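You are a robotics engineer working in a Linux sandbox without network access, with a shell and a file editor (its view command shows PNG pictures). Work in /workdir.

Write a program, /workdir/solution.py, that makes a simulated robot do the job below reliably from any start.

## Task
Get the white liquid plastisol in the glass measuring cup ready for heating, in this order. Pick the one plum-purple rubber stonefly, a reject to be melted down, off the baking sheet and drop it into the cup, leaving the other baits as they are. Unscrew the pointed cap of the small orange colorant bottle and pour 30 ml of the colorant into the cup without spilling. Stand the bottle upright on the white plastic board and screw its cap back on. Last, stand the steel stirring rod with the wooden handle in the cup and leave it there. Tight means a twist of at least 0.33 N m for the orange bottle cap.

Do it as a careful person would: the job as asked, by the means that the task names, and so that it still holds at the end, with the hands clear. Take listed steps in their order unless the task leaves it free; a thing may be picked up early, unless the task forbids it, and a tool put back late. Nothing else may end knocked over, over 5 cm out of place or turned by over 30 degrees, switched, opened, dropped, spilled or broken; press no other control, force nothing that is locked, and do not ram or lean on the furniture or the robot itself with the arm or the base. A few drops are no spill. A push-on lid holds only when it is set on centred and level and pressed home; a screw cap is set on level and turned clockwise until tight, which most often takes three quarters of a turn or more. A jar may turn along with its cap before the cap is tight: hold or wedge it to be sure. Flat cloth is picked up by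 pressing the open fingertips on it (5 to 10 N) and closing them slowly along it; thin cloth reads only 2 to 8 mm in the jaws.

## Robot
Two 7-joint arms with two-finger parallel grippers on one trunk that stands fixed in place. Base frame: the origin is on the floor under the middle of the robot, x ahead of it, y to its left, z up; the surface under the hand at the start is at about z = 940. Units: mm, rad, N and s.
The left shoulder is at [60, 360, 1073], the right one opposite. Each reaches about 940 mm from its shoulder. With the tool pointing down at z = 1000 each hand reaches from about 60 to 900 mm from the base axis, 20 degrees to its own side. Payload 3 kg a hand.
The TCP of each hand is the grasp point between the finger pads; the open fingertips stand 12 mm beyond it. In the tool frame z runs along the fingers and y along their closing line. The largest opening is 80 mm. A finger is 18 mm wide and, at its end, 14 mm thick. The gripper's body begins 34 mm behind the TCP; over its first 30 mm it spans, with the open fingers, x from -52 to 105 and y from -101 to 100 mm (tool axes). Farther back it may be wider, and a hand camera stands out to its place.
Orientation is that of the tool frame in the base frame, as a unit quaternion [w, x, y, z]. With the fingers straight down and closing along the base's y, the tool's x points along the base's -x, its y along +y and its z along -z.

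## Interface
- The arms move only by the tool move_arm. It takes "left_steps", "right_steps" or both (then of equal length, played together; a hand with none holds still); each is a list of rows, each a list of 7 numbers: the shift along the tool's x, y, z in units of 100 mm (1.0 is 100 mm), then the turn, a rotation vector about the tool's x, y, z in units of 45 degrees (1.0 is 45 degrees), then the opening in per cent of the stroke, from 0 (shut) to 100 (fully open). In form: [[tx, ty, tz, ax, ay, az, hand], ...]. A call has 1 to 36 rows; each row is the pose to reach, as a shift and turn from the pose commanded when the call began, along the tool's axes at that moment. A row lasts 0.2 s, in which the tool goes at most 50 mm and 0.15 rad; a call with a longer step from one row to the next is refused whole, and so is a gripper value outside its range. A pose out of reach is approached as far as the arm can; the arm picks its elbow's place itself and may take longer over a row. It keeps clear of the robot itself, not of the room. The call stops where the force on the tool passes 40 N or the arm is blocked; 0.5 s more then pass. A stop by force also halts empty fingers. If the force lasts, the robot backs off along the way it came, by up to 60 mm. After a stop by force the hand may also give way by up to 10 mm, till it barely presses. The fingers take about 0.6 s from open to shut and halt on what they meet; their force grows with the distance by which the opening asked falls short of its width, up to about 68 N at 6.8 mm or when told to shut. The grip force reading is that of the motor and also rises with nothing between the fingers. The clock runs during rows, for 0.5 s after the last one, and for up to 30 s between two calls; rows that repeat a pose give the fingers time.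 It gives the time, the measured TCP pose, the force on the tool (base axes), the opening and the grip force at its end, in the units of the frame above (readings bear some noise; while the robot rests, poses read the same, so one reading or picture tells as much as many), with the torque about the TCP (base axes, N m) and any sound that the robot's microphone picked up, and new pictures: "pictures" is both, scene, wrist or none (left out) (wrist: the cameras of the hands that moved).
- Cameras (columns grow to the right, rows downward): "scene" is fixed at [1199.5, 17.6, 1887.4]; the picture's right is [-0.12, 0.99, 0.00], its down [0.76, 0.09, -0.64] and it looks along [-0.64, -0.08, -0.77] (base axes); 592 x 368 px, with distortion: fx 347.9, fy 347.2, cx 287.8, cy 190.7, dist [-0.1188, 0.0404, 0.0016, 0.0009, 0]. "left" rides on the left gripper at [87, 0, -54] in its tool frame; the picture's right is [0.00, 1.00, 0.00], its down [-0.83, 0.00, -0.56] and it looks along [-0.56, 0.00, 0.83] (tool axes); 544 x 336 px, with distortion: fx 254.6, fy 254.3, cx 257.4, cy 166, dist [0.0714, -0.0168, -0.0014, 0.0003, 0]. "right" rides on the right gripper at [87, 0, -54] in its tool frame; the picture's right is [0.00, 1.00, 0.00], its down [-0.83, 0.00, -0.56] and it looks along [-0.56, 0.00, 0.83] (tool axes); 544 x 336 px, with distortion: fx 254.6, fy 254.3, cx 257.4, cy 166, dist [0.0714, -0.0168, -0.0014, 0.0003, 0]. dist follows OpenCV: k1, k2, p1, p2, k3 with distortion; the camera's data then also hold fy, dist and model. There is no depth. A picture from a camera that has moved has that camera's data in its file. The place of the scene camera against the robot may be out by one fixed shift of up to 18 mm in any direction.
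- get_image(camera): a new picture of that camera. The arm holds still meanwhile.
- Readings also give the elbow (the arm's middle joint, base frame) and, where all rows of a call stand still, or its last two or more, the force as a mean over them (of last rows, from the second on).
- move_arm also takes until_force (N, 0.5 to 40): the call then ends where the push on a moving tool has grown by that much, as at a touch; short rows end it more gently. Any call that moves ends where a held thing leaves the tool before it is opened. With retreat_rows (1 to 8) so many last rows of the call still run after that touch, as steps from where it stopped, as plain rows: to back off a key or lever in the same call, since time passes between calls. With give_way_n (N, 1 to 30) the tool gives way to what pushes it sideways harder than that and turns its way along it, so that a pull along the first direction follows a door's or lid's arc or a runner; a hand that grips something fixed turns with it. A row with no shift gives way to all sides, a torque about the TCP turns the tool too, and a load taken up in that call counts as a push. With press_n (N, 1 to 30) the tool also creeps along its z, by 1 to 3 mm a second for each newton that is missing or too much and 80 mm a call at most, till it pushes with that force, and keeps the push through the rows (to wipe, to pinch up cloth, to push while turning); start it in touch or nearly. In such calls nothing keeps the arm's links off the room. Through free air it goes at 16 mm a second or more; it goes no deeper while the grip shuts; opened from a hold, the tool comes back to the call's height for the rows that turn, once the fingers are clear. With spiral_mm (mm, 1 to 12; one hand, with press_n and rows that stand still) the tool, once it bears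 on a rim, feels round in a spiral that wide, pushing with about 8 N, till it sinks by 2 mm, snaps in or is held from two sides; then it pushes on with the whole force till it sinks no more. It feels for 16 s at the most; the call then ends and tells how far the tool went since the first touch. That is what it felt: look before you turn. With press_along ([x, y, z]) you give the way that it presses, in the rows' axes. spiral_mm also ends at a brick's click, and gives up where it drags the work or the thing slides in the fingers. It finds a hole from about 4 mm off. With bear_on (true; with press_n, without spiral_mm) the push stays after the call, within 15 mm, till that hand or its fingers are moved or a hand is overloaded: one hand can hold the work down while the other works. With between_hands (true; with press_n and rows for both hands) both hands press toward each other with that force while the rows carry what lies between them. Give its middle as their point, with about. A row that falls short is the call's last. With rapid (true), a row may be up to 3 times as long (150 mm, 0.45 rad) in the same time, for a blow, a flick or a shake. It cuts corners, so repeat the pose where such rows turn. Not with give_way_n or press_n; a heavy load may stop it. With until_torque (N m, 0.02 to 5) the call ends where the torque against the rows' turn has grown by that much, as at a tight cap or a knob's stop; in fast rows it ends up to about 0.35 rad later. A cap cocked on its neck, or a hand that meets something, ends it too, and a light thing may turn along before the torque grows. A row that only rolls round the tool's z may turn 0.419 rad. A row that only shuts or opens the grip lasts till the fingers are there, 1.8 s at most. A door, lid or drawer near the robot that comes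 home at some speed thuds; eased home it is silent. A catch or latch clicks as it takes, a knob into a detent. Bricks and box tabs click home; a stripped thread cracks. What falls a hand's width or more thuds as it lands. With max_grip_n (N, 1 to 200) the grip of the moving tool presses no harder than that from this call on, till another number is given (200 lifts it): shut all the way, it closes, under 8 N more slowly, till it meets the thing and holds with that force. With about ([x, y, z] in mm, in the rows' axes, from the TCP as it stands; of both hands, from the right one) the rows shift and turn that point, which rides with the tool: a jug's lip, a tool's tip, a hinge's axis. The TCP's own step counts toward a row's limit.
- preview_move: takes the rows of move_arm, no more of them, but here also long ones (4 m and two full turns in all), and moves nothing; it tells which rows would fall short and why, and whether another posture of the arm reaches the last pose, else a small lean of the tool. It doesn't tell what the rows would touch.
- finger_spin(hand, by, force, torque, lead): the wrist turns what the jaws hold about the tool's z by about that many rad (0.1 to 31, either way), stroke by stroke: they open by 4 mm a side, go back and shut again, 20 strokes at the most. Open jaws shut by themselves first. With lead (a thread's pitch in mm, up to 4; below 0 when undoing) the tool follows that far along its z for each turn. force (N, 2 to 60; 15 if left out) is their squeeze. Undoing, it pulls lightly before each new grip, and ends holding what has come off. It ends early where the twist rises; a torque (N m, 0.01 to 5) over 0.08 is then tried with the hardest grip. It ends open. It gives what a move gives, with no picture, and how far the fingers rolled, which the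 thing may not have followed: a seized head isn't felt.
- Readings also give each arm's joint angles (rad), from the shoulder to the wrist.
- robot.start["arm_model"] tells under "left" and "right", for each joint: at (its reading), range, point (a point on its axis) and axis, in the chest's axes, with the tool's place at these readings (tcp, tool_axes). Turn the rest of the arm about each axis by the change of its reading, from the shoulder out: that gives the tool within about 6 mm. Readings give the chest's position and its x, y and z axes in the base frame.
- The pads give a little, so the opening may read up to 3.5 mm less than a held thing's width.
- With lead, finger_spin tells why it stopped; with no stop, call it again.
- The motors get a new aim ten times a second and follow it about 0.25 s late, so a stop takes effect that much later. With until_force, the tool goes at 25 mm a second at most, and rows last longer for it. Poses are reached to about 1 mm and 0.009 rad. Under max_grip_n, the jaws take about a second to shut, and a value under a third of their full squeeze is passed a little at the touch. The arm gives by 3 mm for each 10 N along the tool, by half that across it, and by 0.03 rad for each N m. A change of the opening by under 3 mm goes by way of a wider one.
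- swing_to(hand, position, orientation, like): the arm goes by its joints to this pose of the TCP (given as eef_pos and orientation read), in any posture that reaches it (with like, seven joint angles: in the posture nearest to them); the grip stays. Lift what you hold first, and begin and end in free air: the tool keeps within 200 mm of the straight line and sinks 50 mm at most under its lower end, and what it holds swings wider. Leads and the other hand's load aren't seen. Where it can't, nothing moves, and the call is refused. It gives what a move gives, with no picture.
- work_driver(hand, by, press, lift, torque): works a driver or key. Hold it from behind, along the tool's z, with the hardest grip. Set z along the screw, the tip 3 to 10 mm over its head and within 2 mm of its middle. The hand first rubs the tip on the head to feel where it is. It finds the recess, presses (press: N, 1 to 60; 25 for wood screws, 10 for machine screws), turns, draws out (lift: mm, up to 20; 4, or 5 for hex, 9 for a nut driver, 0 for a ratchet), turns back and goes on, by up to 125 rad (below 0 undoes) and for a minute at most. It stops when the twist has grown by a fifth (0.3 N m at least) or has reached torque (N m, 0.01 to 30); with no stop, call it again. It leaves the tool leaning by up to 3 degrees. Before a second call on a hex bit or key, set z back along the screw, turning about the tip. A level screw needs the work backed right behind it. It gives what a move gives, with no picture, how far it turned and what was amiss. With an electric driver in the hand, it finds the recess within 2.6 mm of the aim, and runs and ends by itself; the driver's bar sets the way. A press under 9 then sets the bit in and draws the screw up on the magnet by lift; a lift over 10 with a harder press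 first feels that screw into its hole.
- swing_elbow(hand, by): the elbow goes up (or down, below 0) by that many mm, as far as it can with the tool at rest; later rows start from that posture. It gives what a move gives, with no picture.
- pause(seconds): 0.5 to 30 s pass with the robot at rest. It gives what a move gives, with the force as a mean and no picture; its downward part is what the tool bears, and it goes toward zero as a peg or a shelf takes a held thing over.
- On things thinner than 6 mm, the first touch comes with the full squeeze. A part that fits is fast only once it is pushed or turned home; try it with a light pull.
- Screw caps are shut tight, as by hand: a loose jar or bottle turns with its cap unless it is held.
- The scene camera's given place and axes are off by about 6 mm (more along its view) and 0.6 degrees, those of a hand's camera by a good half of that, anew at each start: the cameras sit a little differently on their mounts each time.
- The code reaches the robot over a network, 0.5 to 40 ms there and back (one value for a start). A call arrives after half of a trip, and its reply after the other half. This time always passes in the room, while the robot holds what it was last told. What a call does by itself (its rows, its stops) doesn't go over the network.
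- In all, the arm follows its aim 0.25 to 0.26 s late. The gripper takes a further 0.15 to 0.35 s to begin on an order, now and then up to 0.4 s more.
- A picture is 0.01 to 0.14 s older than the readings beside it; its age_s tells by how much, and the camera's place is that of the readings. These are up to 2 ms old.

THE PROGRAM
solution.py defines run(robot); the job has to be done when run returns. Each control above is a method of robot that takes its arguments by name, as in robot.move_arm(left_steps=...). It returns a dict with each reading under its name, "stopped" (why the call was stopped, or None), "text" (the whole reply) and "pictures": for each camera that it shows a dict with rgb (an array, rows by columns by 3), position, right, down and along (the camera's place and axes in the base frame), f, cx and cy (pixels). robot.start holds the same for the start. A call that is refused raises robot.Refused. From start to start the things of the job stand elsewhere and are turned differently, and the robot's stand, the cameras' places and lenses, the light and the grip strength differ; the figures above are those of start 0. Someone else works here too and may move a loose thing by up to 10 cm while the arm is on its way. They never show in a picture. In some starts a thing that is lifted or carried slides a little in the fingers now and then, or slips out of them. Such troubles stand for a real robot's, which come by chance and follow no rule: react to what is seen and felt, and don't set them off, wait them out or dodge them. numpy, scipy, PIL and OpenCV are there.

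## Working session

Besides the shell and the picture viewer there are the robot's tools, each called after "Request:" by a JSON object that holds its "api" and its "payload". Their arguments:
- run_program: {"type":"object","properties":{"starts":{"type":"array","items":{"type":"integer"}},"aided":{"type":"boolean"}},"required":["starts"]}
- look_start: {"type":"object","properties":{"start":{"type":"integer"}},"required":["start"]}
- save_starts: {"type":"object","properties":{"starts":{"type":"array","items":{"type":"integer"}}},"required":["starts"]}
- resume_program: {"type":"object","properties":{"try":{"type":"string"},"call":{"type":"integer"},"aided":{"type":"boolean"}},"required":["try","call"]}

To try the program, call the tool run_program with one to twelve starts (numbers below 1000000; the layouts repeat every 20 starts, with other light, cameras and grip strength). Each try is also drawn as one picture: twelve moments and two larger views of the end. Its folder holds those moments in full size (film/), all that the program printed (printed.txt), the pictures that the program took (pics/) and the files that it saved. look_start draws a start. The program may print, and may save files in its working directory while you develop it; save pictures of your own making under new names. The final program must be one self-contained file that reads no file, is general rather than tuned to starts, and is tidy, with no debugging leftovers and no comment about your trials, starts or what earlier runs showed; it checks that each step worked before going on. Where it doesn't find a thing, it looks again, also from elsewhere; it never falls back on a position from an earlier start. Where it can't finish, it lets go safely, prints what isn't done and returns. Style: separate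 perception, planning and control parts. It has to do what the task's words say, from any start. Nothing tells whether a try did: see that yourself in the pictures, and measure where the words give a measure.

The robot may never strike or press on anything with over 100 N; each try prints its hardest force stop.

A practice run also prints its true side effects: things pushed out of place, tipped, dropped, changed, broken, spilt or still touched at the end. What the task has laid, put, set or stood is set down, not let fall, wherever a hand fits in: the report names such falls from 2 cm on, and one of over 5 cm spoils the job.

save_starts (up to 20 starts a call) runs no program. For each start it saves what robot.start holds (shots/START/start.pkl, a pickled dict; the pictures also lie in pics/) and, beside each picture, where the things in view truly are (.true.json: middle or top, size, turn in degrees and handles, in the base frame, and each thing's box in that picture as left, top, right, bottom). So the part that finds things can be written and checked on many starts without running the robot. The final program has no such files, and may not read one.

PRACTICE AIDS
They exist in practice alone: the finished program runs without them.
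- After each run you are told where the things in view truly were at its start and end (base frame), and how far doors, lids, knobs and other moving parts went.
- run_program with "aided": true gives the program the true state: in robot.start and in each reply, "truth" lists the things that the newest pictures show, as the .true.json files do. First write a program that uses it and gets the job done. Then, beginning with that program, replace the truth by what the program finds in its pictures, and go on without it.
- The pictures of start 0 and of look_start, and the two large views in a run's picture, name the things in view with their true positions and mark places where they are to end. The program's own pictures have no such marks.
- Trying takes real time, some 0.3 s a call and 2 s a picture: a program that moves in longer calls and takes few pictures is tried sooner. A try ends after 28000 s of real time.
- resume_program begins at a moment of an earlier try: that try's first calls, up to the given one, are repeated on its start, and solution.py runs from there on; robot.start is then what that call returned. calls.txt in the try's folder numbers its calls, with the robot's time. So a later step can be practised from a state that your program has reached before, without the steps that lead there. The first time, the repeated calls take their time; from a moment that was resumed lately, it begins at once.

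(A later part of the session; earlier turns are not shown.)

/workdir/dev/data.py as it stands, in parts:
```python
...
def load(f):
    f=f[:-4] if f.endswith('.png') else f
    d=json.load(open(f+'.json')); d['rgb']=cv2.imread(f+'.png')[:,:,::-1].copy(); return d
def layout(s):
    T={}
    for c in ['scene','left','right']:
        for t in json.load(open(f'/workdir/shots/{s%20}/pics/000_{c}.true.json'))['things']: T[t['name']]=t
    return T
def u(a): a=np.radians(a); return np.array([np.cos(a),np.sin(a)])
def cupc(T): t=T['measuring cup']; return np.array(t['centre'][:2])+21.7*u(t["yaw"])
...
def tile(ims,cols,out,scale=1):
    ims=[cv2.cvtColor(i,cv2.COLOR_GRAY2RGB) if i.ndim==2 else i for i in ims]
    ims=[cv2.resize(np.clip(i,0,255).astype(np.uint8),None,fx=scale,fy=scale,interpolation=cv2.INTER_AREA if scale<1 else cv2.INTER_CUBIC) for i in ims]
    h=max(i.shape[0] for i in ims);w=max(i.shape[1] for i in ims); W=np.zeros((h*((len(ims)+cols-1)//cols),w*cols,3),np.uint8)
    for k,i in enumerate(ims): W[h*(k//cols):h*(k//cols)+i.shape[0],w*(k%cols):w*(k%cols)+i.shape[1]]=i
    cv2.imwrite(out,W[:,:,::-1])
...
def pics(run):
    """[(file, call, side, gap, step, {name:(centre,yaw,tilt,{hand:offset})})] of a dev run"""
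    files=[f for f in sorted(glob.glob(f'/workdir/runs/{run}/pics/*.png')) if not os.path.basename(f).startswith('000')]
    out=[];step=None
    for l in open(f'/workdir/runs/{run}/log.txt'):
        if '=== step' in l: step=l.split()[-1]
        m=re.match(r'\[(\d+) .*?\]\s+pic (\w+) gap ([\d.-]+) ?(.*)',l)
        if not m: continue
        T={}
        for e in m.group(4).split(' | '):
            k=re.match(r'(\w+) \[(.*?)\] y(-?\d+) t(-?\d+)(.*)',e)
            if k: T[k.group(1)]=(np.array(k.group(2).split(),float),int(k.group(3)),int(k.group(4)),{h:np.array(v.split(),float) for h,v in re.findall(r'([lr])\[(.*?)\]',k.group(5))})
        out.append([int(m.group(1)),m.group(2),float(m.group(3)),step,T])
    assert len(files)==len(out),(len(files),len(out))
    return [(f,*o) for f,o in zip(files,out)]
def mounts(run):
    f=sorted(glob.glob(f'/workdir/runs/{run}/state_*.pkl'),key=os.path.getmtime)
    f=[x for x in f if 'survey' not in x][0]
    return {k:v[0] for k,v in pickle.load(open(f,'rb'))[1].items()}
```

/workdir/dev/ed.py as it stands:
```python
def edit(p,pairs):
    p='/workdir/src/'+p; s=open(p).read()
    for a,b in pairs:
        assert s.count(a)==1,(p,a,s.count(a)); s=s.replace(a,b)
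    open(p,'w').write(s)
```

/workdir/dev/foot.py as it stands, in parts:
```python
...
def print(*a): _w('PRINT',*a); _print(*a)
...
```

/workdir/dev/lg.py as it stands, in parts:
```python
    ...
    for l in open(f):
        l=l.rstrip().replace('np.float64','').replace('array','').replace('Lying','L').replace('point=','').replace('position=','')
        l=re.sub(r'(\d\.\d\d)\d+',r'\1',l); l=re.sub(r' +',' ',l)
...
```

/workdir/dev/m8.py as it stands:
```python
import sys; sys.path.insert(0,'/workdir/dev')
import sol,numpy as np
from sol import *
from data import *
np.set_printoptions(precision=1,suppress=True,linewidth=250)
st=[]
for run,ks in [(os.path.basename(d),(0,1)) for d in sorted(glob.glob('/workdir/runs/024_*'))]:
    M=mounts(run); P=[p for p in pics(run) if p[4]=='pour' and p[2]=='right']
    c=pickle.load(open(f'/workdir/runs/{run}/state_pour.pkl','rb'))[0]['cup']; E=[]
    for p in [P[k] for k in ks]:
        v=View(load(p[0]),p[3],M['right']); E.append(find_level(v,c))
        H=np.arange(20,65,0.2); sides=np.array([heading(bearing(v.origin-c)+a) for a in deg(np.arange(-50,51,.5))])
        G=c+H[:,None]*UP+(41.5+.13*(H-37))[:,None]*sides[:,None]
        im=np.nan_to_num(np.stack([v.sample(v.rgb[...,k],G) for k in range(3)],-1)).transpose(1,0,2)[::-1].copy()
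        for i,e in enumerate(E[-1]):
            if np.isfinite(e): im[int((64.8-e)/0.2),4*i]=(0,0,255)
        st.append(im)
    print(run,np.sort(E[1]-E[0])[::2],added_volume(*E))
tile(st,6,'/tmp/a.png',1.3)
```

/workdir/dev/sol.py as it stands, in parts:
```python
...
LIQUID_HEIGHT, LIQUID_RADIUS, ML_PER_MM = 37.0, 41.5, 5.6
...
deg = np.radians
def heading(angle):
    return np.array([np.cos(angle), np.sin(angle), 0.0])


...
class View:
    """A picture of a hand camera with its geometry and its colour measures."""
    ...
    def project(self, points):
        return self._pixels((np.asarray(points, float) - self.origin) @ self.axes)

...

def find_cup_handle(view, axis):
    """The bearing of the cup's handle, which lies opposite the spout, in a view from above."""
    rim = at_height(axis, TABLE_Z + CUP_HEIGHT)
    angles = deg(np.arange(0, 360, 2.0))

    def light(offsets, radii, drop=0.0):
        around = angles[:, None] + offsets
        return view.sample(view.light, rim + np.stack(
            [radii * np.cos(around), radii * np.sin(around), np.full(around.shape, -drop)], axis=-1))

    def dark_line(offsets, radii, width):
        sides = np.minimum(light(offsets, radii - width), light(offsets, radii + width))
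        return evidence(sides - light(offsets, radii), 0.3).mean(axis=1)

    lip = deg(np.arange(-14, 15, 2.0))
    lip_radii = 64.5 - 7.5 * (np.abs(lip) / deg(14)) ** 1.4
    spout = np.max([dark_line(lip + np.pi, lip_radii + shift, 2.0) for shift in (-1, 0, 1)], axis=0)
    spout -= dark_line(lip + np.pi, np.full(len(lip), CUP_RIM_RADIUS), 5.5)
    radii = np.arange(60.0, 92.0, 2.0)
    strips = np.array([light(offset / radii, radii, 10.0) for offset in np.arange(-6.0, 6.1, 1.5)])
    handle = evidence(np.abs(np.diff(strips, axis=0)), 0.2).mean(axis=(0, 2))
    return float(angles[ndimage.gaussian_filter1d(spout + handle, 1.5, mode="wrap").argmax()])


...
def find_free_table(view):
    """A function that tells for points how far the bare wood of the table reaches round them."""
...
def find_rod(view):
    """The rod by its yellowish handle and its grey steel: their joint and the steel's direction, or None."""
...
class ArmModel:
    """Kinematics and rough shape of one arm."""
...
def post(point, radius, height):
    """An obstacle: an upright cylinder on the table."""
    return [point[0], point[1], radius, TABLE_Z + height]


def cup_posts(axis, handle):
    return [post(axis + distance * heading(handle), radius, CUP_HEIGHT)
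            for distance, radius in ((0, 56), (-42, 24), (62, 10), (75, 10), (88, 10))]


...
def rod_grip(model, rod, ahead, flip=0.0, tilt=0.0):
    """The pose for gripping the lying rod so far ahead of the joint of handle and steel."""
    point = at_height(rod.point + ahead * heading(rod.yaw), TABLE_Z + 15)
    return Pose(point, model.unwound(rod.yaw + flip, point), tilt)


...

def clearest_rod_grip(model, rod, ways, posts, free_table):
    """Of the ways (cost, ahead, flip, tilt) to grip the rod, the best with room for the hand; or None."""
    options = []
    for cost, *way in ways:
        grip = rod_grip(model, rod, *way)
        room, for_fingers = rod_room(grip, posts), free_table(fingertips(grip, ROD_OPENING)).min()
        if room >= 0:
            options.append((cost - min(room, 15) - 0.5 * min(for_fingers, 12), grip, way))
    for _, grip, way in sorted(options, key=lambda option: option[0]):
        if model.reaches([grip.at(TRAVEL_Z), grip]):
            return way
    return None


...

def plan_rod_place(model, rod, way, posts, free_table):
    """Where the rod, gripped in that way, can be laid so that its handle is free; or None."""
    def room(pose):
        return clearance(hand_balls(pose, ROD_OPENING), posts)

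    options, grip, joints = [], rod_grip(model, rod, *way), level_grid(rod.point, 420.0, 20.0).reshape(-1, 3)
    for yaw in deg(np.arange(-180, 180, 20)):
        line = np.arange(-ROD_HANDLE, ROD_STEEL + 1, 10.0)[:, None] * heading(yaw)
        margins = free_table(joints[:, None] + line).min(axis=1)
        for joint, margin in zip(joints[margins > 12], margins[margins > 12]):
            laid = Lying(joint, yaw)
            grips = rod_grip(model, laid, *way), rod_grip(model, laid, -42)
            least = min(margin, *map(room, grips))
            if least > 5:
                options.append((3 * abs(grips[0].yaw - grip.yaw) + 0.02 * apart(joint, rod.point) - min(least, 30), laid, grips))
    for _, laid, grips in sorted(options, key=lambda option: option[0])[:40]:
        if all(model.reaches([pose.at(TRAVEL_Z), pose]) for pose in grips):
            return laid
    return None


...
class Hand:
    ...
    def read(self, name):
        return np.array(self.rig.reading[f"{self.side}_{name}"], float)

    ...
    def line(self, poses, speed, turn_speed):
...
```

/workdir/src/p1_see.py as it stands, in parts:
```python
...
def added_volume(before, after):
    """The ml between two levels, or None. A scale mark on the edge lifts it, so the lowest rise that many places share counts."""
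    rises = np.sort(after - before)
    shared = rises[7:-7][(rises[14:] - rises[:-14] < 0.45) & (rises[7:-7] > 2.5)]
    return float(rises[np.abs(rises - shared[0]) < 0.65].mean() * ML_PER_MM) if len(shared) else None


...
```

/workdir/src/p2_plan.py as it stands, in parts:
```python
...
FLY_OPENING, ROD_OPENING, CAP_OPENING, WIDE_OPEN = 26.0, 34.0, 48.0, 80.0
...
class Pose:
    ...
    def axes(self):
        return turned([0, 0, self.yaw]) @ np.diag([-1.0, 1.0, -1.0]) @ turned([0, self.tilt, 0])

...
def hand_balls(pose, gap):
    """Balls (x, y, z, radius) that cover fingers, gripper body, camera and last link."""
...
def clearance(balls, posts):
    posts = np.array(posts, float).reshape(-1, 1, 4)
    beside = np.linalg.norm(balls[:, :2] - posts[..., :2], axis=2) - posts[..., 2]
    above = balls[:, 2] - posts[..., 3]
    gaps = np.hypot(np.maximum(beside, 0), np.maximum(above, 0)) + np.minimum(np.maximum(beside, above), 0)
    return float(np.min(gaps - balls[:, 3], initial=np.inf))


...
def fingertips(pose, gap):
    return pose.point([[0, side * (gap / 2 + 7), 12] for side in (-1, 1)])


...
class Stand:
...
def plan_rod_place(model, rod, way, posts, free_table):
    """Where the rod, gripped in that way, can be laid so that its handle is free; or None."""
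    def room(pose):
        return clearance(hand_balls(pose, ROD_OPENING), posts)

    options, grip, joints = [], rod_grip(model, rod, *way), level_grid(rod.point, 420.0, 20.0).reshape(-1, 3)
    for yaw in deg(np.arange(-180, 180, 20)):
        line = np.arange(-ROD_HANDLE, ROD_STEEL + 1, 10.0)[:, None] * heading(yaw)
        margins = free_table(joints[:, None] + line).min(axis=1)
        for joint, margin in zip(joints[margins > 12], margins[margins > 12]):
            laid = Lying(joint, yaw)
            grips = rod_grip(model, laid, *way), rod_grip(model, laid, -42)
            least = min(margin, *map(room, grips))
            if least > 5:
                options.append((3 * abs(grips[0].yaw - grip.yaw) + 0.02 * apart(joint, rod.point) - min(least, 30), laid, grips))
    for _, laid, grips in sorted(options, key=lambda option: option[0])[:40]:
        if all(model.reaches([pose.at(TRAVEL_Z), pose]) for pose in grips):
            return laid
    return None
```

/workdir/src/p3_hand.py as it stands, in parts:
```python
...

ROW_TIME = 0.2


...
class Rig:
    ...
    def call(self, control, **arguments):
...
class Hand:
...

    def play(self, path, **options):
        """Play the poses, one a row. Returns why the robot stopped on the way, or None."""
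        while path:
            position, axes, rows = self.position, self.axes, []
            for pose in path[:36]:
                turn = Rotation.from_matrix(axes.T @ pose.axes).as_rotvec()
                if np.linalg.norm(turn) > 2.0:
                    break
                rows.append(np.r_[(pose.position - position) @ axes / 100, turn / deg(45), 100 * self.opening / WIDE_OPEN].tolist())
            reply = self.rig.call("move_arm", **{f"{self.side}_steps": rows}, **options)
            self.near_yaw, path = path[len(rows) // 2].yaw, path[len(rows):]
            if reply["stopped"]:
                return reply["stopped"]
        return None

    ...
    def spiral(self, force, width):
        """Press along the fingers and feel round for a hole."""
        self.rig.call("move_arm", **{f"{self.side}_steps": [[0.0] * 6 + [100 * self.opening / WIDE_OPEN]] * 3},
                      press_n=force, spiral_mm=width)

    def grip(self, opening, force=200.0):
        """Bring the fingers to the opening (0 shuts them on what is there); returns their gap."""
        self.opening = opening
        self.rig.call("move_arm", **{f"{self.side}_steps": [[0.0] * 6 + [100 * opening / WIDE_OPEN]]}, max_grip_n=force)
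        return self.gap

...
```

```bash
cd /workdir; for r in runs/02[0-4]_*; do echo -n "$(basename $r): "; grep "pic " $r/log.txt | grep -o "cap \[[^]]*\] y[-0-9]* t[0-9]* r\[[^]]*\]" | sed 's/.*r\[/[/' | awk '{gsub(/[\[\]]/,""); if ($3<0) printf "[%s %s %s]",$1,$2,$3}'; echo -n " | "; grep "pic " $r/log.txt | grep -o "bottle \[[^]]*\] y[-0-9]* t[0-9]* l\[[^]]*\]" | sed 's/.*l\[/[/' | awk '{gsub(/[\[\]]/,""); printf "[%s %s]",$1,$3}'; echo; done
```

```text
020_start103:  | [6.9 0.8][6.9 0.8][6.9 -0.1][6.8 0.4][6.5 12.6]
021_start104: [-0.6 0.1 -9.8][-1.4 -0.3 -9.7][-0.8 0.2 -9.3][0.5 0.1 -10.5][0.1 0. -9.8][0.1 -0.1 -9.9][0.1 -0.1 -9.9][0.2 -0.1 -9.9][0.2 -0. -9.9][0. 0.2 -9.8][1. 0.4 -9.8][1. 0.4 -9.8][1. 0.4 -9.8][0.5 -0.6 -10.4] | [7.2 70.8][8.1 0.7][8.1 0.8][8.1 0.8][8.1 0.8][8.9 0.4][8.1 0.4][9.2 0.5][9.2 0.5][8.5 0.9][8.5 0.6][8.4 1.][8.4 1.4][8.4 1.9][8.4 1.8][8.3 2.][8.5 -4.9]
021_start106: [-1.5 -0.2 -8.5][-1.9 0.1 -8.9][-1.3 0.1 -8.8][0.9 -0.2 -9.8][0.7 -0.5 -8.6][0.1 0.2 -8.8][0.2 0.3 -8.8][0.2 0.2 -8.8][0.2 0.3 -8.8][0.5 -0.5 -8.8][0.2 0.4 -8.8][0.2 0.4 -8.8][0.2 0.3 -8.8][-0. 0.2 -9.1] | [6.6 68.6][6.9 -2.5][6.8 -2.1][6.7 -2.1][6.7 -2.1][7. -2.4][6.7 -2.3][7.2 -2.][7.4 -2.5][6.8 -2.3][6.7 -2.7][6.7 -2.2][6.8 -2.2][6.8 -2.1][6.4 -1.7][6.9 -2.1][6.9 -2.2]
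021_start107: [-0.3 0. -8.5][-0.2 0. -8.2][-0.2 0.3 -8.3][-0.5 0.5 -10.1][0.1 0.7 -10.1][-0.6 0.3 -10.1][-0.6 0.3 -10.1][-0.5 0.2 -10.1][-0.6 0.1 -10.1][-0.4 -0.2 -10.1][-0.6 0.2 -10.1][-0.6 0.2 -10.1][-0.6 0.2 -10.1][-0.1 0.4 -9.8] | [6.2 70.8][6.2 -0.8][6.7 -0.5][6.7 -0.5][6.7 -0.6][6.2 -0.7][6.6 -1.2][6.2 -1.][6.2 -1.][6.7 -0.5][6.3 -0.6][6.3 0.3][6.3 0.3][6.4 0.4][6.1 0.9][6.1 0.6][6.1 0.5]
021_start109: [-1.5 0.7 -9.][-2.4 0.4 -9.][-1.8 0.4 -9.1][0.4 0.4 -9.5][0.7 -0.1 -9.8][0.9 -0.2 -9.9][0.9 -0.2 -9.9][0.6 0.5 -9.8][0.6 0.6 -9.9][0.4 0.1 -9.9][0.6 -0.2 -10.][0.7 -0.3 -10.][0.7 -0.3 -10.][0.1 -0.5 -9.] | [5.7 70.][6.9 -0.][6.6 0.][6.6 0.][6.6 0.][6.9 0.8][6.5 0.3][6.6 0.4][6.6 0.5][7. 0.3][6.8 0.3][6.8 0.8][6.8 0.8][6.8 1.][6.5 0.7][6.6 0.9][6.6 0.3]
021_start110: [-1. -0.4 -8.][-1.6 0.1 -7.6][-1.5 -0.5 -8.][0.7 -1. -7.6][0.7 -0.6 -7.6][0.8 0.1 -8.][0.8 0.1 -8.1][0.8 0.1 -8.1][0.8 0.1 -8.1][0.7 0.1 -8.4][0.7 0.3 -8.2][0.6 0.3 -8.2][0.6 0.3 -8.2][1. -0. -8.2] | [5. 70.1][5.9 -0.4][5.3 -0.7][5.3 -0.7][5.3 -0.7][5.8 0.6][5.7 0.7][4.9 0.9][5. 0.8][5.3 -0.1][5.4 0.2][5.3 -0.3][5.3 -0.3][5.3 -0.3][5.3 0.3][5.3 0.][5.2 -0.1]
021_start111: [-0.6 -0.4 -8.7][-0.1 -0.2 -9.2][-0.5 0.2 -8.3][1. 0.3 -9.5][0.6 0.3 -9.4][0.7 -0.4 -8.5][0.6 -0.4 -8.5][0.7 -0.4 -9.5][0.6 -0.4 -8.5][0.6 -0.2 -8.6][0.6 -0.6 -8.6][0.6 -0.6 -8.6][0.6 -0.6 -8.6][0.3 0.5 -8.8] | [6.1 69.7][5.8 -0.3][6.3 0.4][6.2 0.4][6.3 0.4][5.9 0.3][6. -0.6][6.6 0.5][6.7 0.4][6. 0.4][6.4 0.4][6.2 -1.1][6.2 -1.][6.2 -1.][6.2 -0.4][6.1 -0.4][6.1 -6.6]
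021_start112: [0. 0.1 -9.9][-0.2 -0. -9.9][0.5 0.7 -10.4][-1.1 -0.3 -11.1][-0.4 0.3 -11.3][-0.4 0.1 -11.2][-0.4 0.2 -11.2][-0.4 0.3 -11.3][-0.4 0.2 -11.2][-0.4 0.3 -11.3][-0.4 0.2 -11.2][-0.4 0.2 -11.2][-0.4 0.2 -11.2][-0.6 -0.3 -11.2] | [7.5 70.5][7.6 -0.2][7.4 0.1][7.4 0.1][7.4 0.1][8.1 -0.5][8.6 0.7][7.9 0.1][8. 0.1][8.4 -0.4][7.9 0.2][8.1 -0.4][8.1 -0.4][8.1 -0.6][8.1 -0.7][8.1 -0.5][8.1 -0.3]
021_start113: [1.1 -0.2 -9.3][0.2 0.4 -9.3][0.7 0.7 -9.9][-0.8 -0.1 -11.][-0.4 0.1 -11.4][-0.6 0.2 -10.7][-0.7 0.3 -10.6][-0.6 0.3 -10.6][-0.7 0.3 -10.6][-0.4 -0.5 -10.6][-0.4 -0.7 -10.6][-0.7 0.3 -10.6][-0.7 0.3 -10.6][0.2 0.1 -10.1] | [6.5 71.1][7.5 -0.][7.8 0.2][7.8 0.1][7.8 0.2][7.9 0.3][7.4 -0.1][7.9 0.5][7.2 0.1][8. -0.2][7.7 0.5][7.6 1.4][7.6 1.4][7.6 0.9][7.5 1.][7.5 0.9][7.6 1.]
021_start114: [-0.5 -0.2 -8.2][-0.4 -0.2 -8.5][-0.1 -0.4 -8.1][0.6 0.1 -8.4][0.1 0. -8.2][0.2 -0.3 -8.2][0.2 -0.3 -8.1][0.2 -0.4 -8.1][0.2 -0.3 -8.1][0.1 0.1 -8.2][0.2 -0.3 -8.2][0.2 -0.3 -8.1][0.2 -0.3 -8.1][0.7 -0.1 -7.] | [5.3 69.2][6.5 -0.6][5.9 0.2][5.7 0.2][5.8 0.2][6. -0.1][6.3 0.4][6.4 -0.4][6.5 -0.4][6.7 0.3][6.3 -0.4][6.3 -0.3][6.3 -0.4][6.3 -0.2][6. 0.1][6. -0.2][6. 1.2]
021_start115: [0. -0. -9.6][-0.4 -0.4 -9.4][-0.4 -0.3 -9.7][0.2 -0.6 -10.][0.6 -0.3 -9.9][0.5 0.5 -9.8][0.8 -0.2 -9.8][0.5 0.5 -9.8][0.5 0.5 -9.8][0.8 -0. -9.9][0.5 0.6 -9.8][0.5 0.5 -9.8][0.5 0.5 -9.8][-0. -0.3 -9.6] | [5.9 68.5][7.5 -1.2][7.5 -1.7][7.5 -1.7][7.5 -1.8][7.4 -1.4][6.6 -1.4][6.5 -1.1][6.7 -1.][7.3 -0.9][7. -0.5][6.9 -4.3][6.9 -4.2][6.9 -4.1][6.8 -3.9][7. -4.][7. -4.1]
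021_start116: [-1. 0.5 -10.5][-0.5 0.8 -10.9][-1.1 0.2 -9.9][0.1 -0.1 -12.1][-0.2 0.2 -11.4][-0.2 0.2 -11.7][-0.1 0.1 -11.7][-0.1 0.1 -11.6][-0.1 0.1 -11.7][-0.1 0.4 -11.5][-0. 0.2 -11.6][-0. 0.2 -11.6][-0. 0.2 -11.6][0.1 0.5 -11.9] | [8.6 70.][8.1 0.2][8.2 0.6][8.1 0.6][8.2 0.5][8. -0.][8.3 -0.][7.9 0.][8.1 -0.1][7.9 0.7][8.1 0.8][8.1 0.8][8.1 0.4][8.1 0.9][8.1 0.6][8.1 0.7][8.1 0.6]
021_start117: [-1.1 -0.3 -8.7][-1.7 -0.3 -8.1][-1.5 0.1 -8.3][0.5 0.4 -10.2][0.4 0.3 -9.6][0.6 0.2 -9.7][0.5 0.2 -9.7][0.5 0.1 -9.7][0.5 0.2 -9.7][0.5 0.5 -10.][0.6 0.1 -10.][0.6 0. -10.][0.6 0. -10.][0.7 0.5 -10.6] | [4.8 69.9][6.4 -1.4][6.3 -1.4][6.3 -1.3][6.3 -1.4][6.8 -0.9][7. -1.1][6.5 -1.5][6.4 -1.5][6.8 -1.6][6.7 -1.][6.8 0.2][6.7 0.7][6.7 0.4][6.7 0.][6.6 0.5][6.5 0.5]
022_start112: [-1.1 -0. -9.5][-1.5 -0.1 -9.5][-1.3 0.1 -9.7][1.1 -0.3 -10.2][1. 0.3 -10.2][0.8 0.4 -10.3][0.8 0.4 -10.4][0.8 0.4 -10.5][0.9 0.3 -10.4][1. 0.3 -10.4][0.9 0.3 -10.4][0.9 0.3 -10.5][0.9 0.3 -10.4][1.1 -0.1 -10.3][1.1 -0.1 -10.4][1. -0.1 -10.4][1.1 -0.1 -10.4][1.1 -0. -10.4][1.1 -0. -10.4][1.1 -0.1 -10.3][1.1 -0.1 -10.4][1.1 -0.1 -10.4][1. -0. -10.5][1.1 -0. -10.4][1.1 -0. -10.4][1.1 -0. -10.4] | [6.2 71.7][6.6 0.8][7.3 1.3][7.3 1.4][7.3 1.4][7.4 1.][7.2 1.1][7.2 1.][7.4 1.4][7.1 1.2][7.1 1.3][7.7 1.1][7.7 1.1][7.5 1.][6.7 0.9][7. 1.][7. 0.8][6.7 0.3][6.4 1.2][6.8 1.2][6.7 1.1][6.7 1.1][7.2 0.9][7.1 0.8][7.1 0.8][7.1 0.8]
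022_start113: [1.2 -0. -8.9][0.4 -0.2 -8.6][0.4 -0. -8.8][-0.2 -0.8 -10.2][-0.6 0.1 -7.9][-0.4 -0.5 -7.5][-0.4 0.4 -7.5][-0.4 0.4 -7.5][-1. 0.1 -7.1][-1.1 0.1 -7.][-1.1 0.1 -7.][-0.4 0.4 -7.5][-0.4 0.4 -7.5][-0.2 0.2 -7.5][-1. -0.1 -7.][-1. -0.1 -7.][-1. -0.1 -7.][-0.3 0.3 -7.6][-0.3 0.2 -7.4][-0.9 -0.2 -7.][-1. -0.1 -7.][-1. -0.1 -7.][-1. -0.1 -7.][-1. -0.1 -7.][-1. -0.1 -7.][-1. -0.1 -7.] | [6.2 70.4][6.9 -0.4][6.3 -0.8][6.2 -0.7][6.3 -0.8][7.2 -0.][6.7 0.3][6.7 0.3][6.8 0.4][6.9 0.4][6.9 0.4][6.5 -0.3][6.3 0.6][6.7 0.4][6.7 0.3][6.2 0.3][6.2 0.3][6.6 0.1][6.6 0.1][6.6 -0.3][6.4 0.5][6.4 0.5][6.7 -0.2][5.9 0.5][5.9 0.5][5.9 0.5]
022_start114: [-0.9 0.5 -9.1][-1.3 -0.2 -9.][-1.1 0.4 -8.8][0.8 -0.6 -8.6][1.2 0.3 -8.5][1.2 -0.4 -8.2][1.3 0.1 -8.2][1.3 -0.1 -8.1][1.3 0.1 -8.2][1.3 0.1 -8.2][1.3 -0. -8.2][1.3 0.1 -8.2][1.2 0. -8.1][1.3 0.1 -8.2][1.3 0.1 -8.2][1.4 -0. -8.2][1.3 -0.1 -8.1][1.2 0. -8.2][1.3 -0. -8.2][1.3 -0. -8.2][1.3 -0. -8.2][1.3 -0. -8.2][1.3 0.1 -8.2][1.3 0.1 -8.2][1.3 0.1 -8.2][1.3 0.1 -8.2] | [5.9 70.2][6.8 0.4][7.2 0.4][7.2 0.4][7.2 0.3][6.6 -0.2][6.8 -0.5][6.8 -0.5][7.2 0.3][7.2 0.2][7.2 0.2][6.8 0.][6.8 0.][6.4 0.3][6.5 0.3][6.8 -0.3][6.3 0.4][6.5 -0.1][6.7 -0.1][7. 0.4][7.1 0.4][7.1 0.4][7.1 0.4][6.3 0.1][6.3 0.1][6.3 0.1]
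023_start120: [0.2 -0.1 -10.3][0.4 -0.1 -9.6][0.5 0.4 -9.3][-0.1 0.4 -10.1][0. 0.4 -10.1][0.2 0.1 -10.][0.1 0.2 -10.] | [7.4 -1.4][7.3 0.9][7.4 1.][7.4 1.][7.2 1.][7. 1.3][7.1 0.2]
023_start123: [-0.7 -0.1 -11.2][-0.5 0.3 -10.8][-0.4 0.2 -10.5][-0.4 0.2 -10.5][-0.3 0.3 -10.5][-0.3 -0.2 -10.][-0.3 -0.2 -9.9] | [6.8 -0.3][7.4 0.2][7.4 -0.1][7.4 -0.1][7.1 0.5][6.8 -0.7][5.5 -6.4]
023_start124: [-0.9 -0. -11.3][-0.9 0.1 -11.3][-1.1 0.1 -10.2][-1.1 0.1 -10.2][-1.1 0.1 -10.2][-1.1 -0.4 -10.8][-1. -0.3 -10.8] | [7.8 -0.][7.5 0.][7.8 -0.1][7.8 -0.1][7.4 -0.8][7.9 -0.4][7.5 -0.2]
024_start141: [0.7 -0.6 -7.3][0.9 -0.2 -7.5][0.8 -0.3 -7.9][0.8 -0.3 -7.9][0.6 -0.2 -7.9][0.1 -0.4 -7.4][-0. -0.4 -7.3] | [6. -0.8][7.1 -0.9][7.2 -0.8][7.2 -0.8][6.5 -0.9][6.8 -1.2][6.3 -0.4]
024_start142: [0.8 -0.2 -8.3][0.9 -0.4 -8.1][0.7 -0.8 -7.9][1.4 -0.3 -8.4][1.3 -0.3 -8.3][1.3 -0.5 -7.6][1.1 -0.5 -7.6] | [5.7 -1.7][5.8 -1.7][6.2 -1.8][6.2 -1.8][5.8 -2.2][6.2 -2.2][5.8 -3.1]
024_start143: [-0.5 0.2 -10.3][-0.5 0.4 -10.4][-0.5 -0.8 -10.5][-0.5 -0.8 -10.5][-0.4 -0.9 -10.7][-0.9 -0.6 -9.7][-0.9 -0.7 -9.8] | [6.6 -0.4][5.4 -0.6][5.4 -0.7][5.4 -0.7][5.9 -1.][6.5 -0.7][6. -1.1]
024_start145: [-0.1 -0.4 -8.][-0.4 0.3 -7.8][-0.3 -0. -7.6][-0.3 -0. -7.6][-0.4 0.1 -7.5][-0.6 0. -8.1][-0.6 0.1 -8.1] | [5.6 -1.1][5.4 -0.5][5.5 -0.9][5.5 -0.9][5.7 -1.4][5.7 -1.1][5.5 -1.4]
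024_start146: [-0.1 -0.2 -10.1][-0.1 -0.3 -10.1][0.1 0.1 -9.6][0.1 0.1 -9.6][0.2 -0.1 -9.6][-0.2 -0.3 -9.3][-0.3 -0.3 -9.3] | [7. -0.4][7.1 -1.2][7.1 -1.2][7.1 -1.2][7.4 -1.3][7. -0.7][6.9 -1.5]
024_start147: [0. -0.2 -8.7][-0.7 -0.6 -8.7][0.6 -0.6 -7.][-0. 0. -6.5][0.7 -0.6 -6.9][0.2 0.1 -6.6][0.2 0.2 -7.6] | [7.5 -1.1][7. -0.6][7.7 -0.5][7.7 -0.5][7.1 -0.8][6.9 0.5][7. 0.1]
024_start148: [-2.1 -0. -6.9][-2.1 -0.4 -6.9][-2. -0.1 -6.3][-2. -0.1 -6.3][-1.9 -0.2 -6.3][-2.1 -0.6 -6.3][-2.1 -0.6 -6.2] | [6.5 0.2][7.2 0.2][7.4 0.2][7.4 0.2][6.8 -0.1][7.2 -0.3][6.8 1.2]
024_start151: [0. 0.1 -10.3][0.5 -0.4 -10.6][0.6 -0. -10.5][0.6 -0. -10.5][0.6 0. -10.7][0.3 -0.2 -9.9][0.3 -0.2 -9.9] | [7. -0.][7.1 0.][7.2 0.][7.2 0.][6.7 0.7][7.2 0.4][7. -0.2]
024_start152: [-0. -0.2 -8.3][-0.1 -0.2 -8.4][0.3 0.2 -8.5][0.3 0.2 -8.5][0.4 0.3 -8.5][-0.1 0.1 -8.1][-0.1 0.1 -8.1] | [5.5 -1.][5.6 -1.8][5.4 -1.2][5.4 -1.2][5.6 -0.9][6. -1.1][5.7 -1.1]
024_start154: [0.3 -0.1 -9.3][0.1 -0.2 -9.2][-0.3 0.2 -9.][-0.3 0.2 -9.][-0.2 0.3 -9.][-0.6 0. -8.9][-0.5 0.1 -8.9] | [6.4 0.1][6.8 0.6][7. 0.7][5.8 0.3][6.1 -0.1][6.7 0.5][6.2 1.1]
024_start158: [0.2 -0.1 -7.6][0.1 -0.1 -7.7][0.3 -0.3 -8.4][0.3 -0.3 -8.4][0.4 -0.4 -8.5][0.2 -0. -7.8][1.1 0.3 -7.7] | [5.5 -0.2][5.1 0.5][5.2 0.5][5.2 0.5][5.2 0.1][5.3 0.2][5.4 -0.2]
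024_start159: [-0.7 0.1 -9.5][-0.4 -0. -9.7][-0.7 0.4 -9.1][-0.7 0.4 -9.1][-1.1 0.2 -9.9][-0.2 0. -9.9][-0.2 0. -9.9] | [6.6 -1.1][6.4 -1.6][7.1 -1.4][6.3 -1.6][7.2 -1.2][6.6 -1.7][6.8 -1.8]
```

```bash
cd /workdir; python3 - <<'E'
import sys,glob,pickle,re; sys.path.insert(0,'dev')
from data import *
np.set_printoptions(precision=1,suppress=True)
for d in sorted(glob.glob('runs/02[34]_*')):
    s=int(d.split('start')[1]); T=layout(s); b=[v for k,v in T.items() if 'board' in k][0]
    st=pickle.load(open(d+'/state_stand_rod.pkl','rb'))[0]; B=st['board'][2]
    a=u(135); e=B['point'][:2]-np.array(b['top'][:2]); p=st['bottle'][:2]-np.array(b['top'][:2])
    print(s,b['top'],b['size'],b['yaw'],'err along/across',round(e@a,1),round(e@u(45),1),'yaw',round(np.degrees(B['yaw'])),'bottle',round(p@a),round(p@u(45)))
E
```

```text
120 [778.0, -297.0, 950.0] [260.0, 190.0] -45.0 err along/across 5.5 4.2 yaw 135 bottle 64 5
123 [778.0, -297.0, 950.0] [260.0, 190.0] -45.0 err along/across 6.1 3.8 yaw 135 bottle 95 -33
124 [778.0, -297.0, 950.0] [260.0, 190.0] -45.0 err along/across 5.8 5.2 yaw 135 bottle 91 -29
141 [742.0, -262.0, 950.0] [260.0, 190.0] -45.0 err along/across 2.1 1.8 yaw 135 bottle 33 -33
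142 [743.0, -261.0, 950.0] [260.0, 190.0] -45.0 err along/across 1.5 -0.4 yaw 135 bottle 86 -35
143 [778.0, -297.0, 950.0] [260.0, 190.0] -45.0 err along/across 10.3 2.8 yaw 135 bottle 111 -67
145 [742.0, -262.0, 950.0] [260.0, 190.0] -45.0 err along/across 6.1 2.8 yaw 135 bottle 64 -31
146 [743.0, -261.0, 950.0] [260.0, 190.0] -45.0 err along/across 3.7 0.4 yaw 135 bottle 89 -33
147 [778.0, -226.0, 950.0] [260.0, 190.0] -45.0 err along/across 14.4 -0.3 yaw 135 bottle 46 -34
148 [742.0, -262.0, 950.0] [260.0, 190.0] -45.0 err along/across 3.0 2.0 yaw 135 bottle 60 2
151 [742.0, -262.0, 950.0] [260.0, 190.0] -45.0 err along/across 1.5 2.0 yaw 135 bottle 88 -32
152 [742.0, -191.0, 950.0] [260.0, 190.0] -45.0 err along/across 2.7 3.7 yaw 135 bottle 33 -64
154 [742.0, -191.0, 950.0] [260.0, 190.0] -45.0 err along/across 2.1 2.6 yaw 135 bottle 57 -32
158 [778.0, -297.0, 950.0] [260.0, 190.0] -45.0 err along/across 8.2 1.0 yaw 135 bottle 66 -67
159 [742.0, -262.0, 950.0] [260.0, 190.0] -45.0 err along/across 2.0 1.0 yaw 135 bottle 61 -34
```

```bash
cd /workdir; python3 - <<'E'
import sys; sys.path.insert(0,'dev')
from ed import edit
edit('p3_hand.py',[('''            position, axes, rows = self.position, self.axes, []
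            for pose in path[:36]:
                turn = Rotation.from_matrix(axes.T @ pose.axes).as_rotvec()
                if np.linalg.norm(turn) > 2.0:
                    break
                rows.append(np.r_[(pose.position - position) @ axes / 100, turn / deg(45), 100 * self.opening / WIDE_OPEN].tolist())
            reply = self.rig.call("move_arm", **{f"{self.side}_steps": rows}, **options)
            self.near_yaw, path = path[len(rows) // 2].yaw, path[len(rows):]
''','''            position, axes, steps = self.position, self.axes, []
            for pose in path[:32]:
                turn = Rotation.from_matrix(axes.T @ pose.axes).as_rotvec()
                if np.linalg.norm(turn) > 2.0:
                    break
                steps.append(np.r_[(pose.position - position) @ axes, turn])
            parts = int(max(np.linalg.norm(steps[0][:3]) / ROW_SHIFT, np.linalg.norm(steps[0][3:]) / ROW_TURN)) + 1
            reply = self.send([steps[0] * part / parts for part in range(1, parts)] + steps, **options)
            self.near_yaw, path = path[len(steps) // 2].yaw, path[len(steps):]
'''),
('''    def play(self, path, **options):
''','''    def send(self, steps, **options):
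        """One call with a row for each step, which is a shift and a turn in the tool's axes."""
        rows = [np.r_[step[:3] / 100, step[3:] / deg(45), 100 * self.opening / WIDE_OPEN].tolist() for step in steps]
        return self.rig.call("move_arm", **{f"{self.side}_steps": rows}, **options)

    def play(self, path, **options):
'''),
('ROW_TIME = 0.2\n','ROW_TIME, ROW_SHIFT, ROW_TURN = 0.2, 48.0, 0.145\n'),
('''        self.rig.call("move_arm", **{f"{self.side}_steps": [[0.0] * 6 + [100 * self.opening / WIDE_OPEN]] * 3},
                      press_n=force, spiral_mm=width)
''','''        self.send(np.zeros((3, 6)), press_n=force, spiral_mm=width)
'''),
('''        self.rig.call("move_arm", **{f"{self.side}_steps": [[0.0] * 6 + [100 * opening / WIDE_OPEN]]}, max_grip_n=force)
''','''        self.send(np.zeros((1, 6)), max_grip_n=force)
'''),
])
edit('p1_see.py',[('''    shared = rises[7:-7][(rises[14:] - rises[:-14] < 0.45) & (rises[7:-7] > 2.5)]
    return float(rises[np.abs(rises - shared[0]) < 0.65].mean() * ML_PER_MM) if len(shared) else None''',
'''    shared = rises[5:-5][(rises[10:] - rises[:-10] < 0.45) & (rises[5:-5] > 2.5)]
    return float(rises[np.abs(rises - shared[0] - 0.1) < 0.55].mean() * ML_PER_MM) if len(shared) else None''')])
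edit('p2_plan.py',[('''            least = min(margin, *map(room, grips))
''','''            least = min(margin, *map(room, grips))
'''),
('''    def room(pose):
        return clearance(hand_balls(pose, ROD_OPENING), posts)
''','''    def room(pose):
        return min(clearance(hand_balls(pose, ROD_OPENING), posts), free_table(fingertips(pose, ROD_OPENING)).min() - 5)
''')])
E
python3 dev/build.py; python3 dev/m8.py | awk '{print $1,$NF}'; cat dev/r4.py
```

```text
024_start141 30.32400000000043
024_start142 26.684651162791077
024_start143 29.062857142857553
024_start145 33.02250000000046
024_start146 31.458823529412214
024_start147 32.33641025641071
024_start148 30.14666666666709
024_start151 30.03259259259302
024_start152 28.491428571428973
024_start154 29.344000000000417
024_start158 31.477209302326028
024_start159 29.365000000000414
from data import *
for d in sorted(glob.glob('/workdir/runs/021_*')):
    run=os.path.basename(d); b=layout(int(run[9:]))['white board']; p=[q for q in pics(run) if 'bottle' in q[5]][-1][5]['bottle'][0]
    t=np.array(b.get('top',b.get('centre')))[:2]; print(run,((p[:2]-t)@u(b['yaw'])).round(),((p[:2]-t)@u(b['yaw']+90)).round(),b.get('size'))
```

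```bash
cd /workdir; grep -l plan_rod_place runs/02[1-4]_*/log.txt; cat > dev/m9.py <<'E'
import sys; sys.path.insert(0,'/workdir/dev')
import sol,numpy as np,time
from sol import *
from data import *
np.set_printoptions(precision=1,suppress=True)
ims=[]
for run in sys.argv[1:]:
    M=mounts(run); P=[p for p in pics(run) if p[4]=='stand_rod']
    d=pickle.load(open(f'/workdir/runs/{run}/state_stand_rod.pkl','rb'))[0]
    log=open(f'/workdir/runs/{run}/log.txt').read().split('\n')
    k=[i for i,l in enumerate(log) if 'plan_rod_place' in l][0]; n=int(log[k][1:].split()[0])
    way=eval(log[k-1].split('clearest_rod_grip')[1].replace('np.float64',''))
    i=[j for j,p in enumerate(P) if p[1]==n][0]
    v=View(load(P[i-1][0]),P[i-1][3],M['left']); rod=find_rod(View(load(P[i][0]),P[i][3],M['left']))
    st=pickle.load(open(f'/workdir/shots/{int(run[9:])%20}/start.pkl','rb')); L=ArmModel(st,'left')
    posts=cup_posts(d['cup'],d['cup_handle'])+[post(d['tub'],57,65),post(d['bottle'],22,172)]
    t=time.time(); ft=find_free_table(v); laid=plan_rod_place(L,rod,way,posts,ft); print(run,way,log[k][-70:],laid,time.time()-t)
    im=np.ascontiguousarray(np.clip(v.rgb,0,255).astype(np.uint8))
    if laid:
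        a,b=v.project([laid.point-72*heading(laid.yaw),laid.point+150*heading(laid.yaw)]).astype(int); cv2.line(im,tuple(a),tuple(b),(0,0,255),2)
        for g in (rod_grip(L,laid,*way),rod_grip(L,laid,-42)):
            for q in v.project(fingertips(g,34)).astype(int): cv2.circle(im,tuple(q),5,(255,0,255),1)
            print(ft(fingertips(g,34)))
    ims.append(im)
tile(ims,3,'/tmp/a.png')
E
python3 dev/m9.py $(grep -l plan_rod_place runs/02[34]_*/log.txt | cut -d/ -f2)
```

```text
runs/023_start124/log.txt
runs/024_start146/log.txt
runs/024_start151/log.txt
runs/024_start159/log.txt
023_start124 [95, 0.0, 0.0] t=array([527.52, -79.36, 948.  ]), yaw=np.float64(0.3490658503988659)) Lying(point=array([527.5, -79.4, 948. ]), yaw=np.float64(0.3490658503988659)) 0.3123955726623535
[77.7 68.7]
[61.3 78.8]
024_start146 [95, 0.0, 0.0] rray([ 549.27, -110.04,  948.  ]), yaw=np.float64(0.6981317007977318)) Lying(point=array([529.3, -90. , 948. ]), yaw=np.float64(0.6981317007977318)) 0.2831575870513916
[49.7 79.4]
[60.9 65.9]
024_start151 [125, 0.0, 0.0] t=array([498.6 , -72.97, 948.  ]), yaw=np.float64(0.3490658503988659)) Lying(point=array([498.6, -73. , 948. ]), yaw=np.float64(0.3490658503988659)) 0.33176398277282715
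[42.  60.6]
[45.  65.3]
024_start159 [65, 3.14, 0.0] rray([ 564.33, -118.54,  948.  ]), yaw=np.float64(0.6981317007977318)) Lying(point=array([ 544.3, -118.5,  948. ]), yaw=np.float64(1.0471975511965976)) 0.24689602851867676
[85.9 42.2]
[20.1 44.6]
```

View /tmp/a.png

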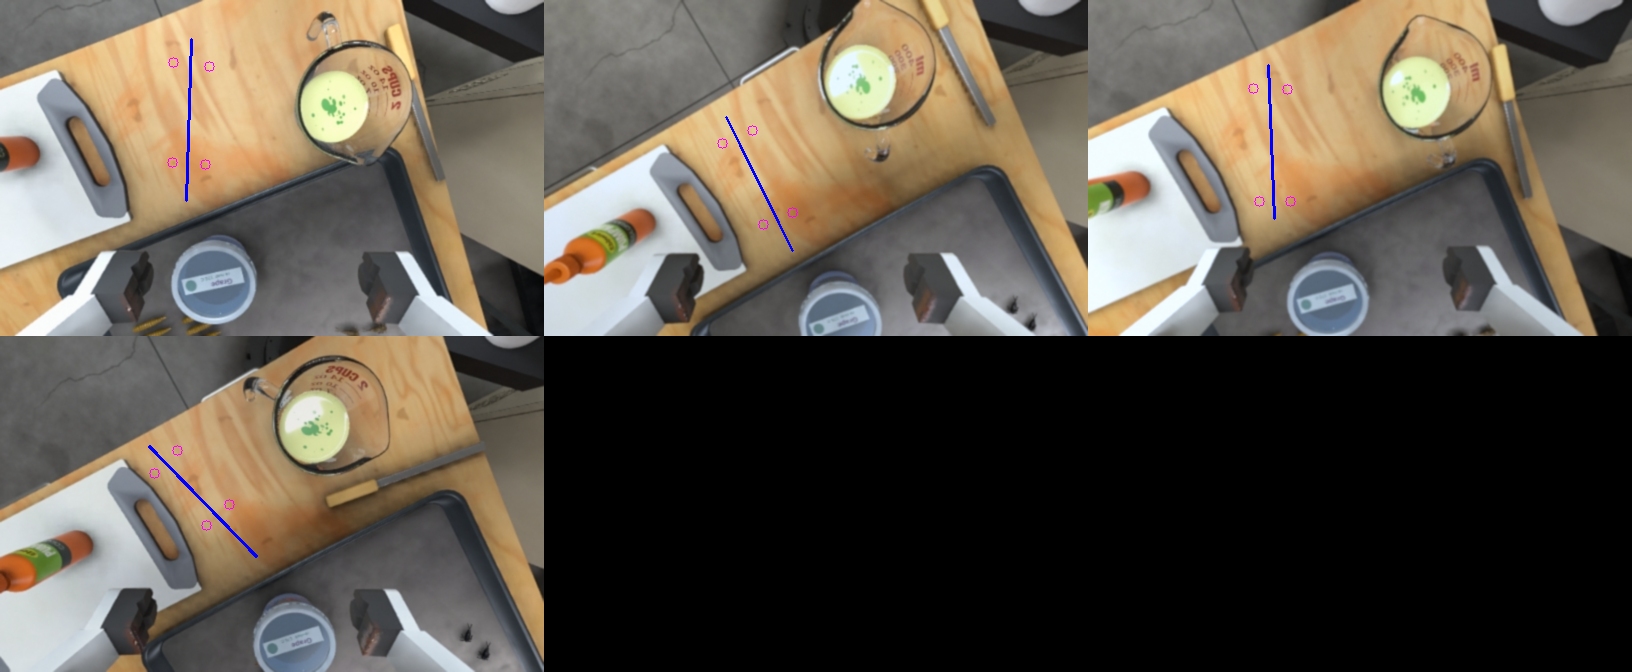

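```bash
cd /workdir; python3 - <<'E'
import sys,glob,pickle,re; sys.path.insert(0,'dev')
from data import *
np.set_printoptions(precision=0,suppress=True)
for s in range(20):
    T=layout(s); b=[v for k,v in T.items() if 'board' in k][0]; o=np.array(b['top'][:2]); A=np.array([u(135),u(45)])
    f=lambda p:(A@(np.array(p[:2])-o)).astype(int)
    st=pickle.load(open(f'shots/{s}/start.pkl','rb'))
    tub=([v for k,v in T.items() if 'tub' in k]+[None])[0]
    print(s,o,b['top'][2],'off',(A@o).astype(int),'cup',f(cupc(T)),T['measuring cup']['yaw'],'bot',f(T['orange colorant bottle']['centre']),'rod',f(T['stirring rod']['centre']),T['stirring rod']['yaw'],'fly',f(T['plum stonefly']['centre']) if 'plum stonefly' in T else None,'tub',tub and f(tub['centre']),st['chest position'])
E
```

```text
0 [ 778. -297.] 950.0 off [-760  340] cup [391 -63] -126.0 bot [419  91] rod [569  -1] 45.0 fly [366 311] tub [277 220] [0.0, 0.1, 1073.1]
1 [ 742. -262.] 950.0 off [-709  339] cup [386 -38] 36.0 bot [ 278 -107] rod [511  -8] -146.0 fly [366 312] tub [276 221] [-0.1, 0.1, 1072.9]
2 [ 743. -261.] 950.0 off [-709  340] cup [463 -84] 136.0 bot [280 -57] rod [586 -15] -115.0 fly [366 311] tub [277 220] [-0.1, -0.1, 1072.9]
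3 [ 778. -297.] 950.0 off [-760  340] cup [397  48] 131.0 bot [403 -74] rod [555  32] -88.0 fly [366 311] tub None [0.1, -0.1, 1072.9]
4 [ 778. -297.] 950.0 off [-760  340] cup [500  59] 44.0 bot [418 -82] rod [615 100] 48.0 fly [366 311] tub [277 220] [0.1, -0.1, 1073.1]
5 [ 742. -262.] 950.0 off [-709  339] cup [438  29] 1.0 bot [313  64] rod [569   0] 45.0 fly [366 312] tub [276 221] [-0.1, -0.1, 1073.0]
6 [ 743. -261.] 950.0 off [-709  340] cup [453 -50] -154.0 bot [234 -28] rod [586 -19] 48.0 fly [366 311] tub [277 220] [-0.0, -0.1, 1073.1]
7 [ 778. -226.] 950.0 off [-709  390] cup [457  28] 109.0 bot [243 -21] rod [569  -1] 45.0 fly [366 311] tub [277 220] [-0.0, 0.2, 1073.0]
8 [ 742. -262.] 950.0 off [-709  339] cup [404 -76] 144.0 bot [360  49] rod [544 -42] -109.0 fly [366 312] tub [276 221] [-0.1, -0.1, 1073.0]
9 [ 742. -191.] 950.0 off [-659  389] cup [410 -30] -63.0 bot [262 -27] rod [569   0] 45.0 fly [366 312] tub [276 221] [-0.0, -0.0, 1073.0]
10 [ 778. -297.] 950.0 off [-760  340] cup [472 -25] 34.0 bot [254 -63] rod [569  -1] 45.0 fly [366 311] tub None [-0.0, -0.0, 1072.9]
11 [ 742. -262.] 950.0 off [-709  339] cup [496  10] -142.0 bot [412 -98] rod [613 112] 39.0 fly [366 312] tub [276 221] [0.0, 0.0, 1072.9]
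12 [ 742. -191.] 950.0 off [-659  389] cup [370  45] -41.0 bot [446 -68] rod [574 -41] 63.0 fly [366 312] tub None [0.1, 0.0, 1073.0]
13 [ 778. -226.] 950.0 off [-709  390] cup [462 -91] -126.0 bot [353  -7] rod [461  67] 132.0 fly [366 311] tub [277 220] [-0.2, 0.1, 1073.0]
14 [ 742. -191.] 950.0 off [-659  389] cup [475  23] 125.0 bot [248 -85] rod [569   0] 45.0 fly [366 312] tub [276 221] [-0.0, -0.1, 1073.0]
15 [ 778. -226.] 950.0 off [-709  390] cup [417  -8] -121.0 bot [282 -33] rod [564 -46] -123.0 fly [366 311] tub None [-0.1, 0.0, 1072.9]
16 [ 742. -262.] 950.0 off [-709  339] cup [428 -26] -121.0 bot [294  19] rod [569   0] 45.0 fly [366 312] tub [276 221] [0.0, 0.1, 1073.0]
17 [ 743. -261.] 950.0 off [-709  340] cup [389 -68] -78.0 bot [311  94] rod [570  -2] 45.0 fly [366 311] tub [277 220] [0.1, 0.0, 1073.0]
18 [ 778. -297.] 950.0 off [-760  340] cup [404  10] -38.0 bot [287 -16] rod [569  -1] 45.0 fly [366 311] tub [277 220] [-0.1, 0.2, 1073.0]
19 [ 742. -262.] 950.0 off [-709  339] cup [430 -22] 82.0 bot [246 -13] rod [519  91] 128.0 fly [366 312] tub [276 221] [0.2, -0.0, 1073.1]
```

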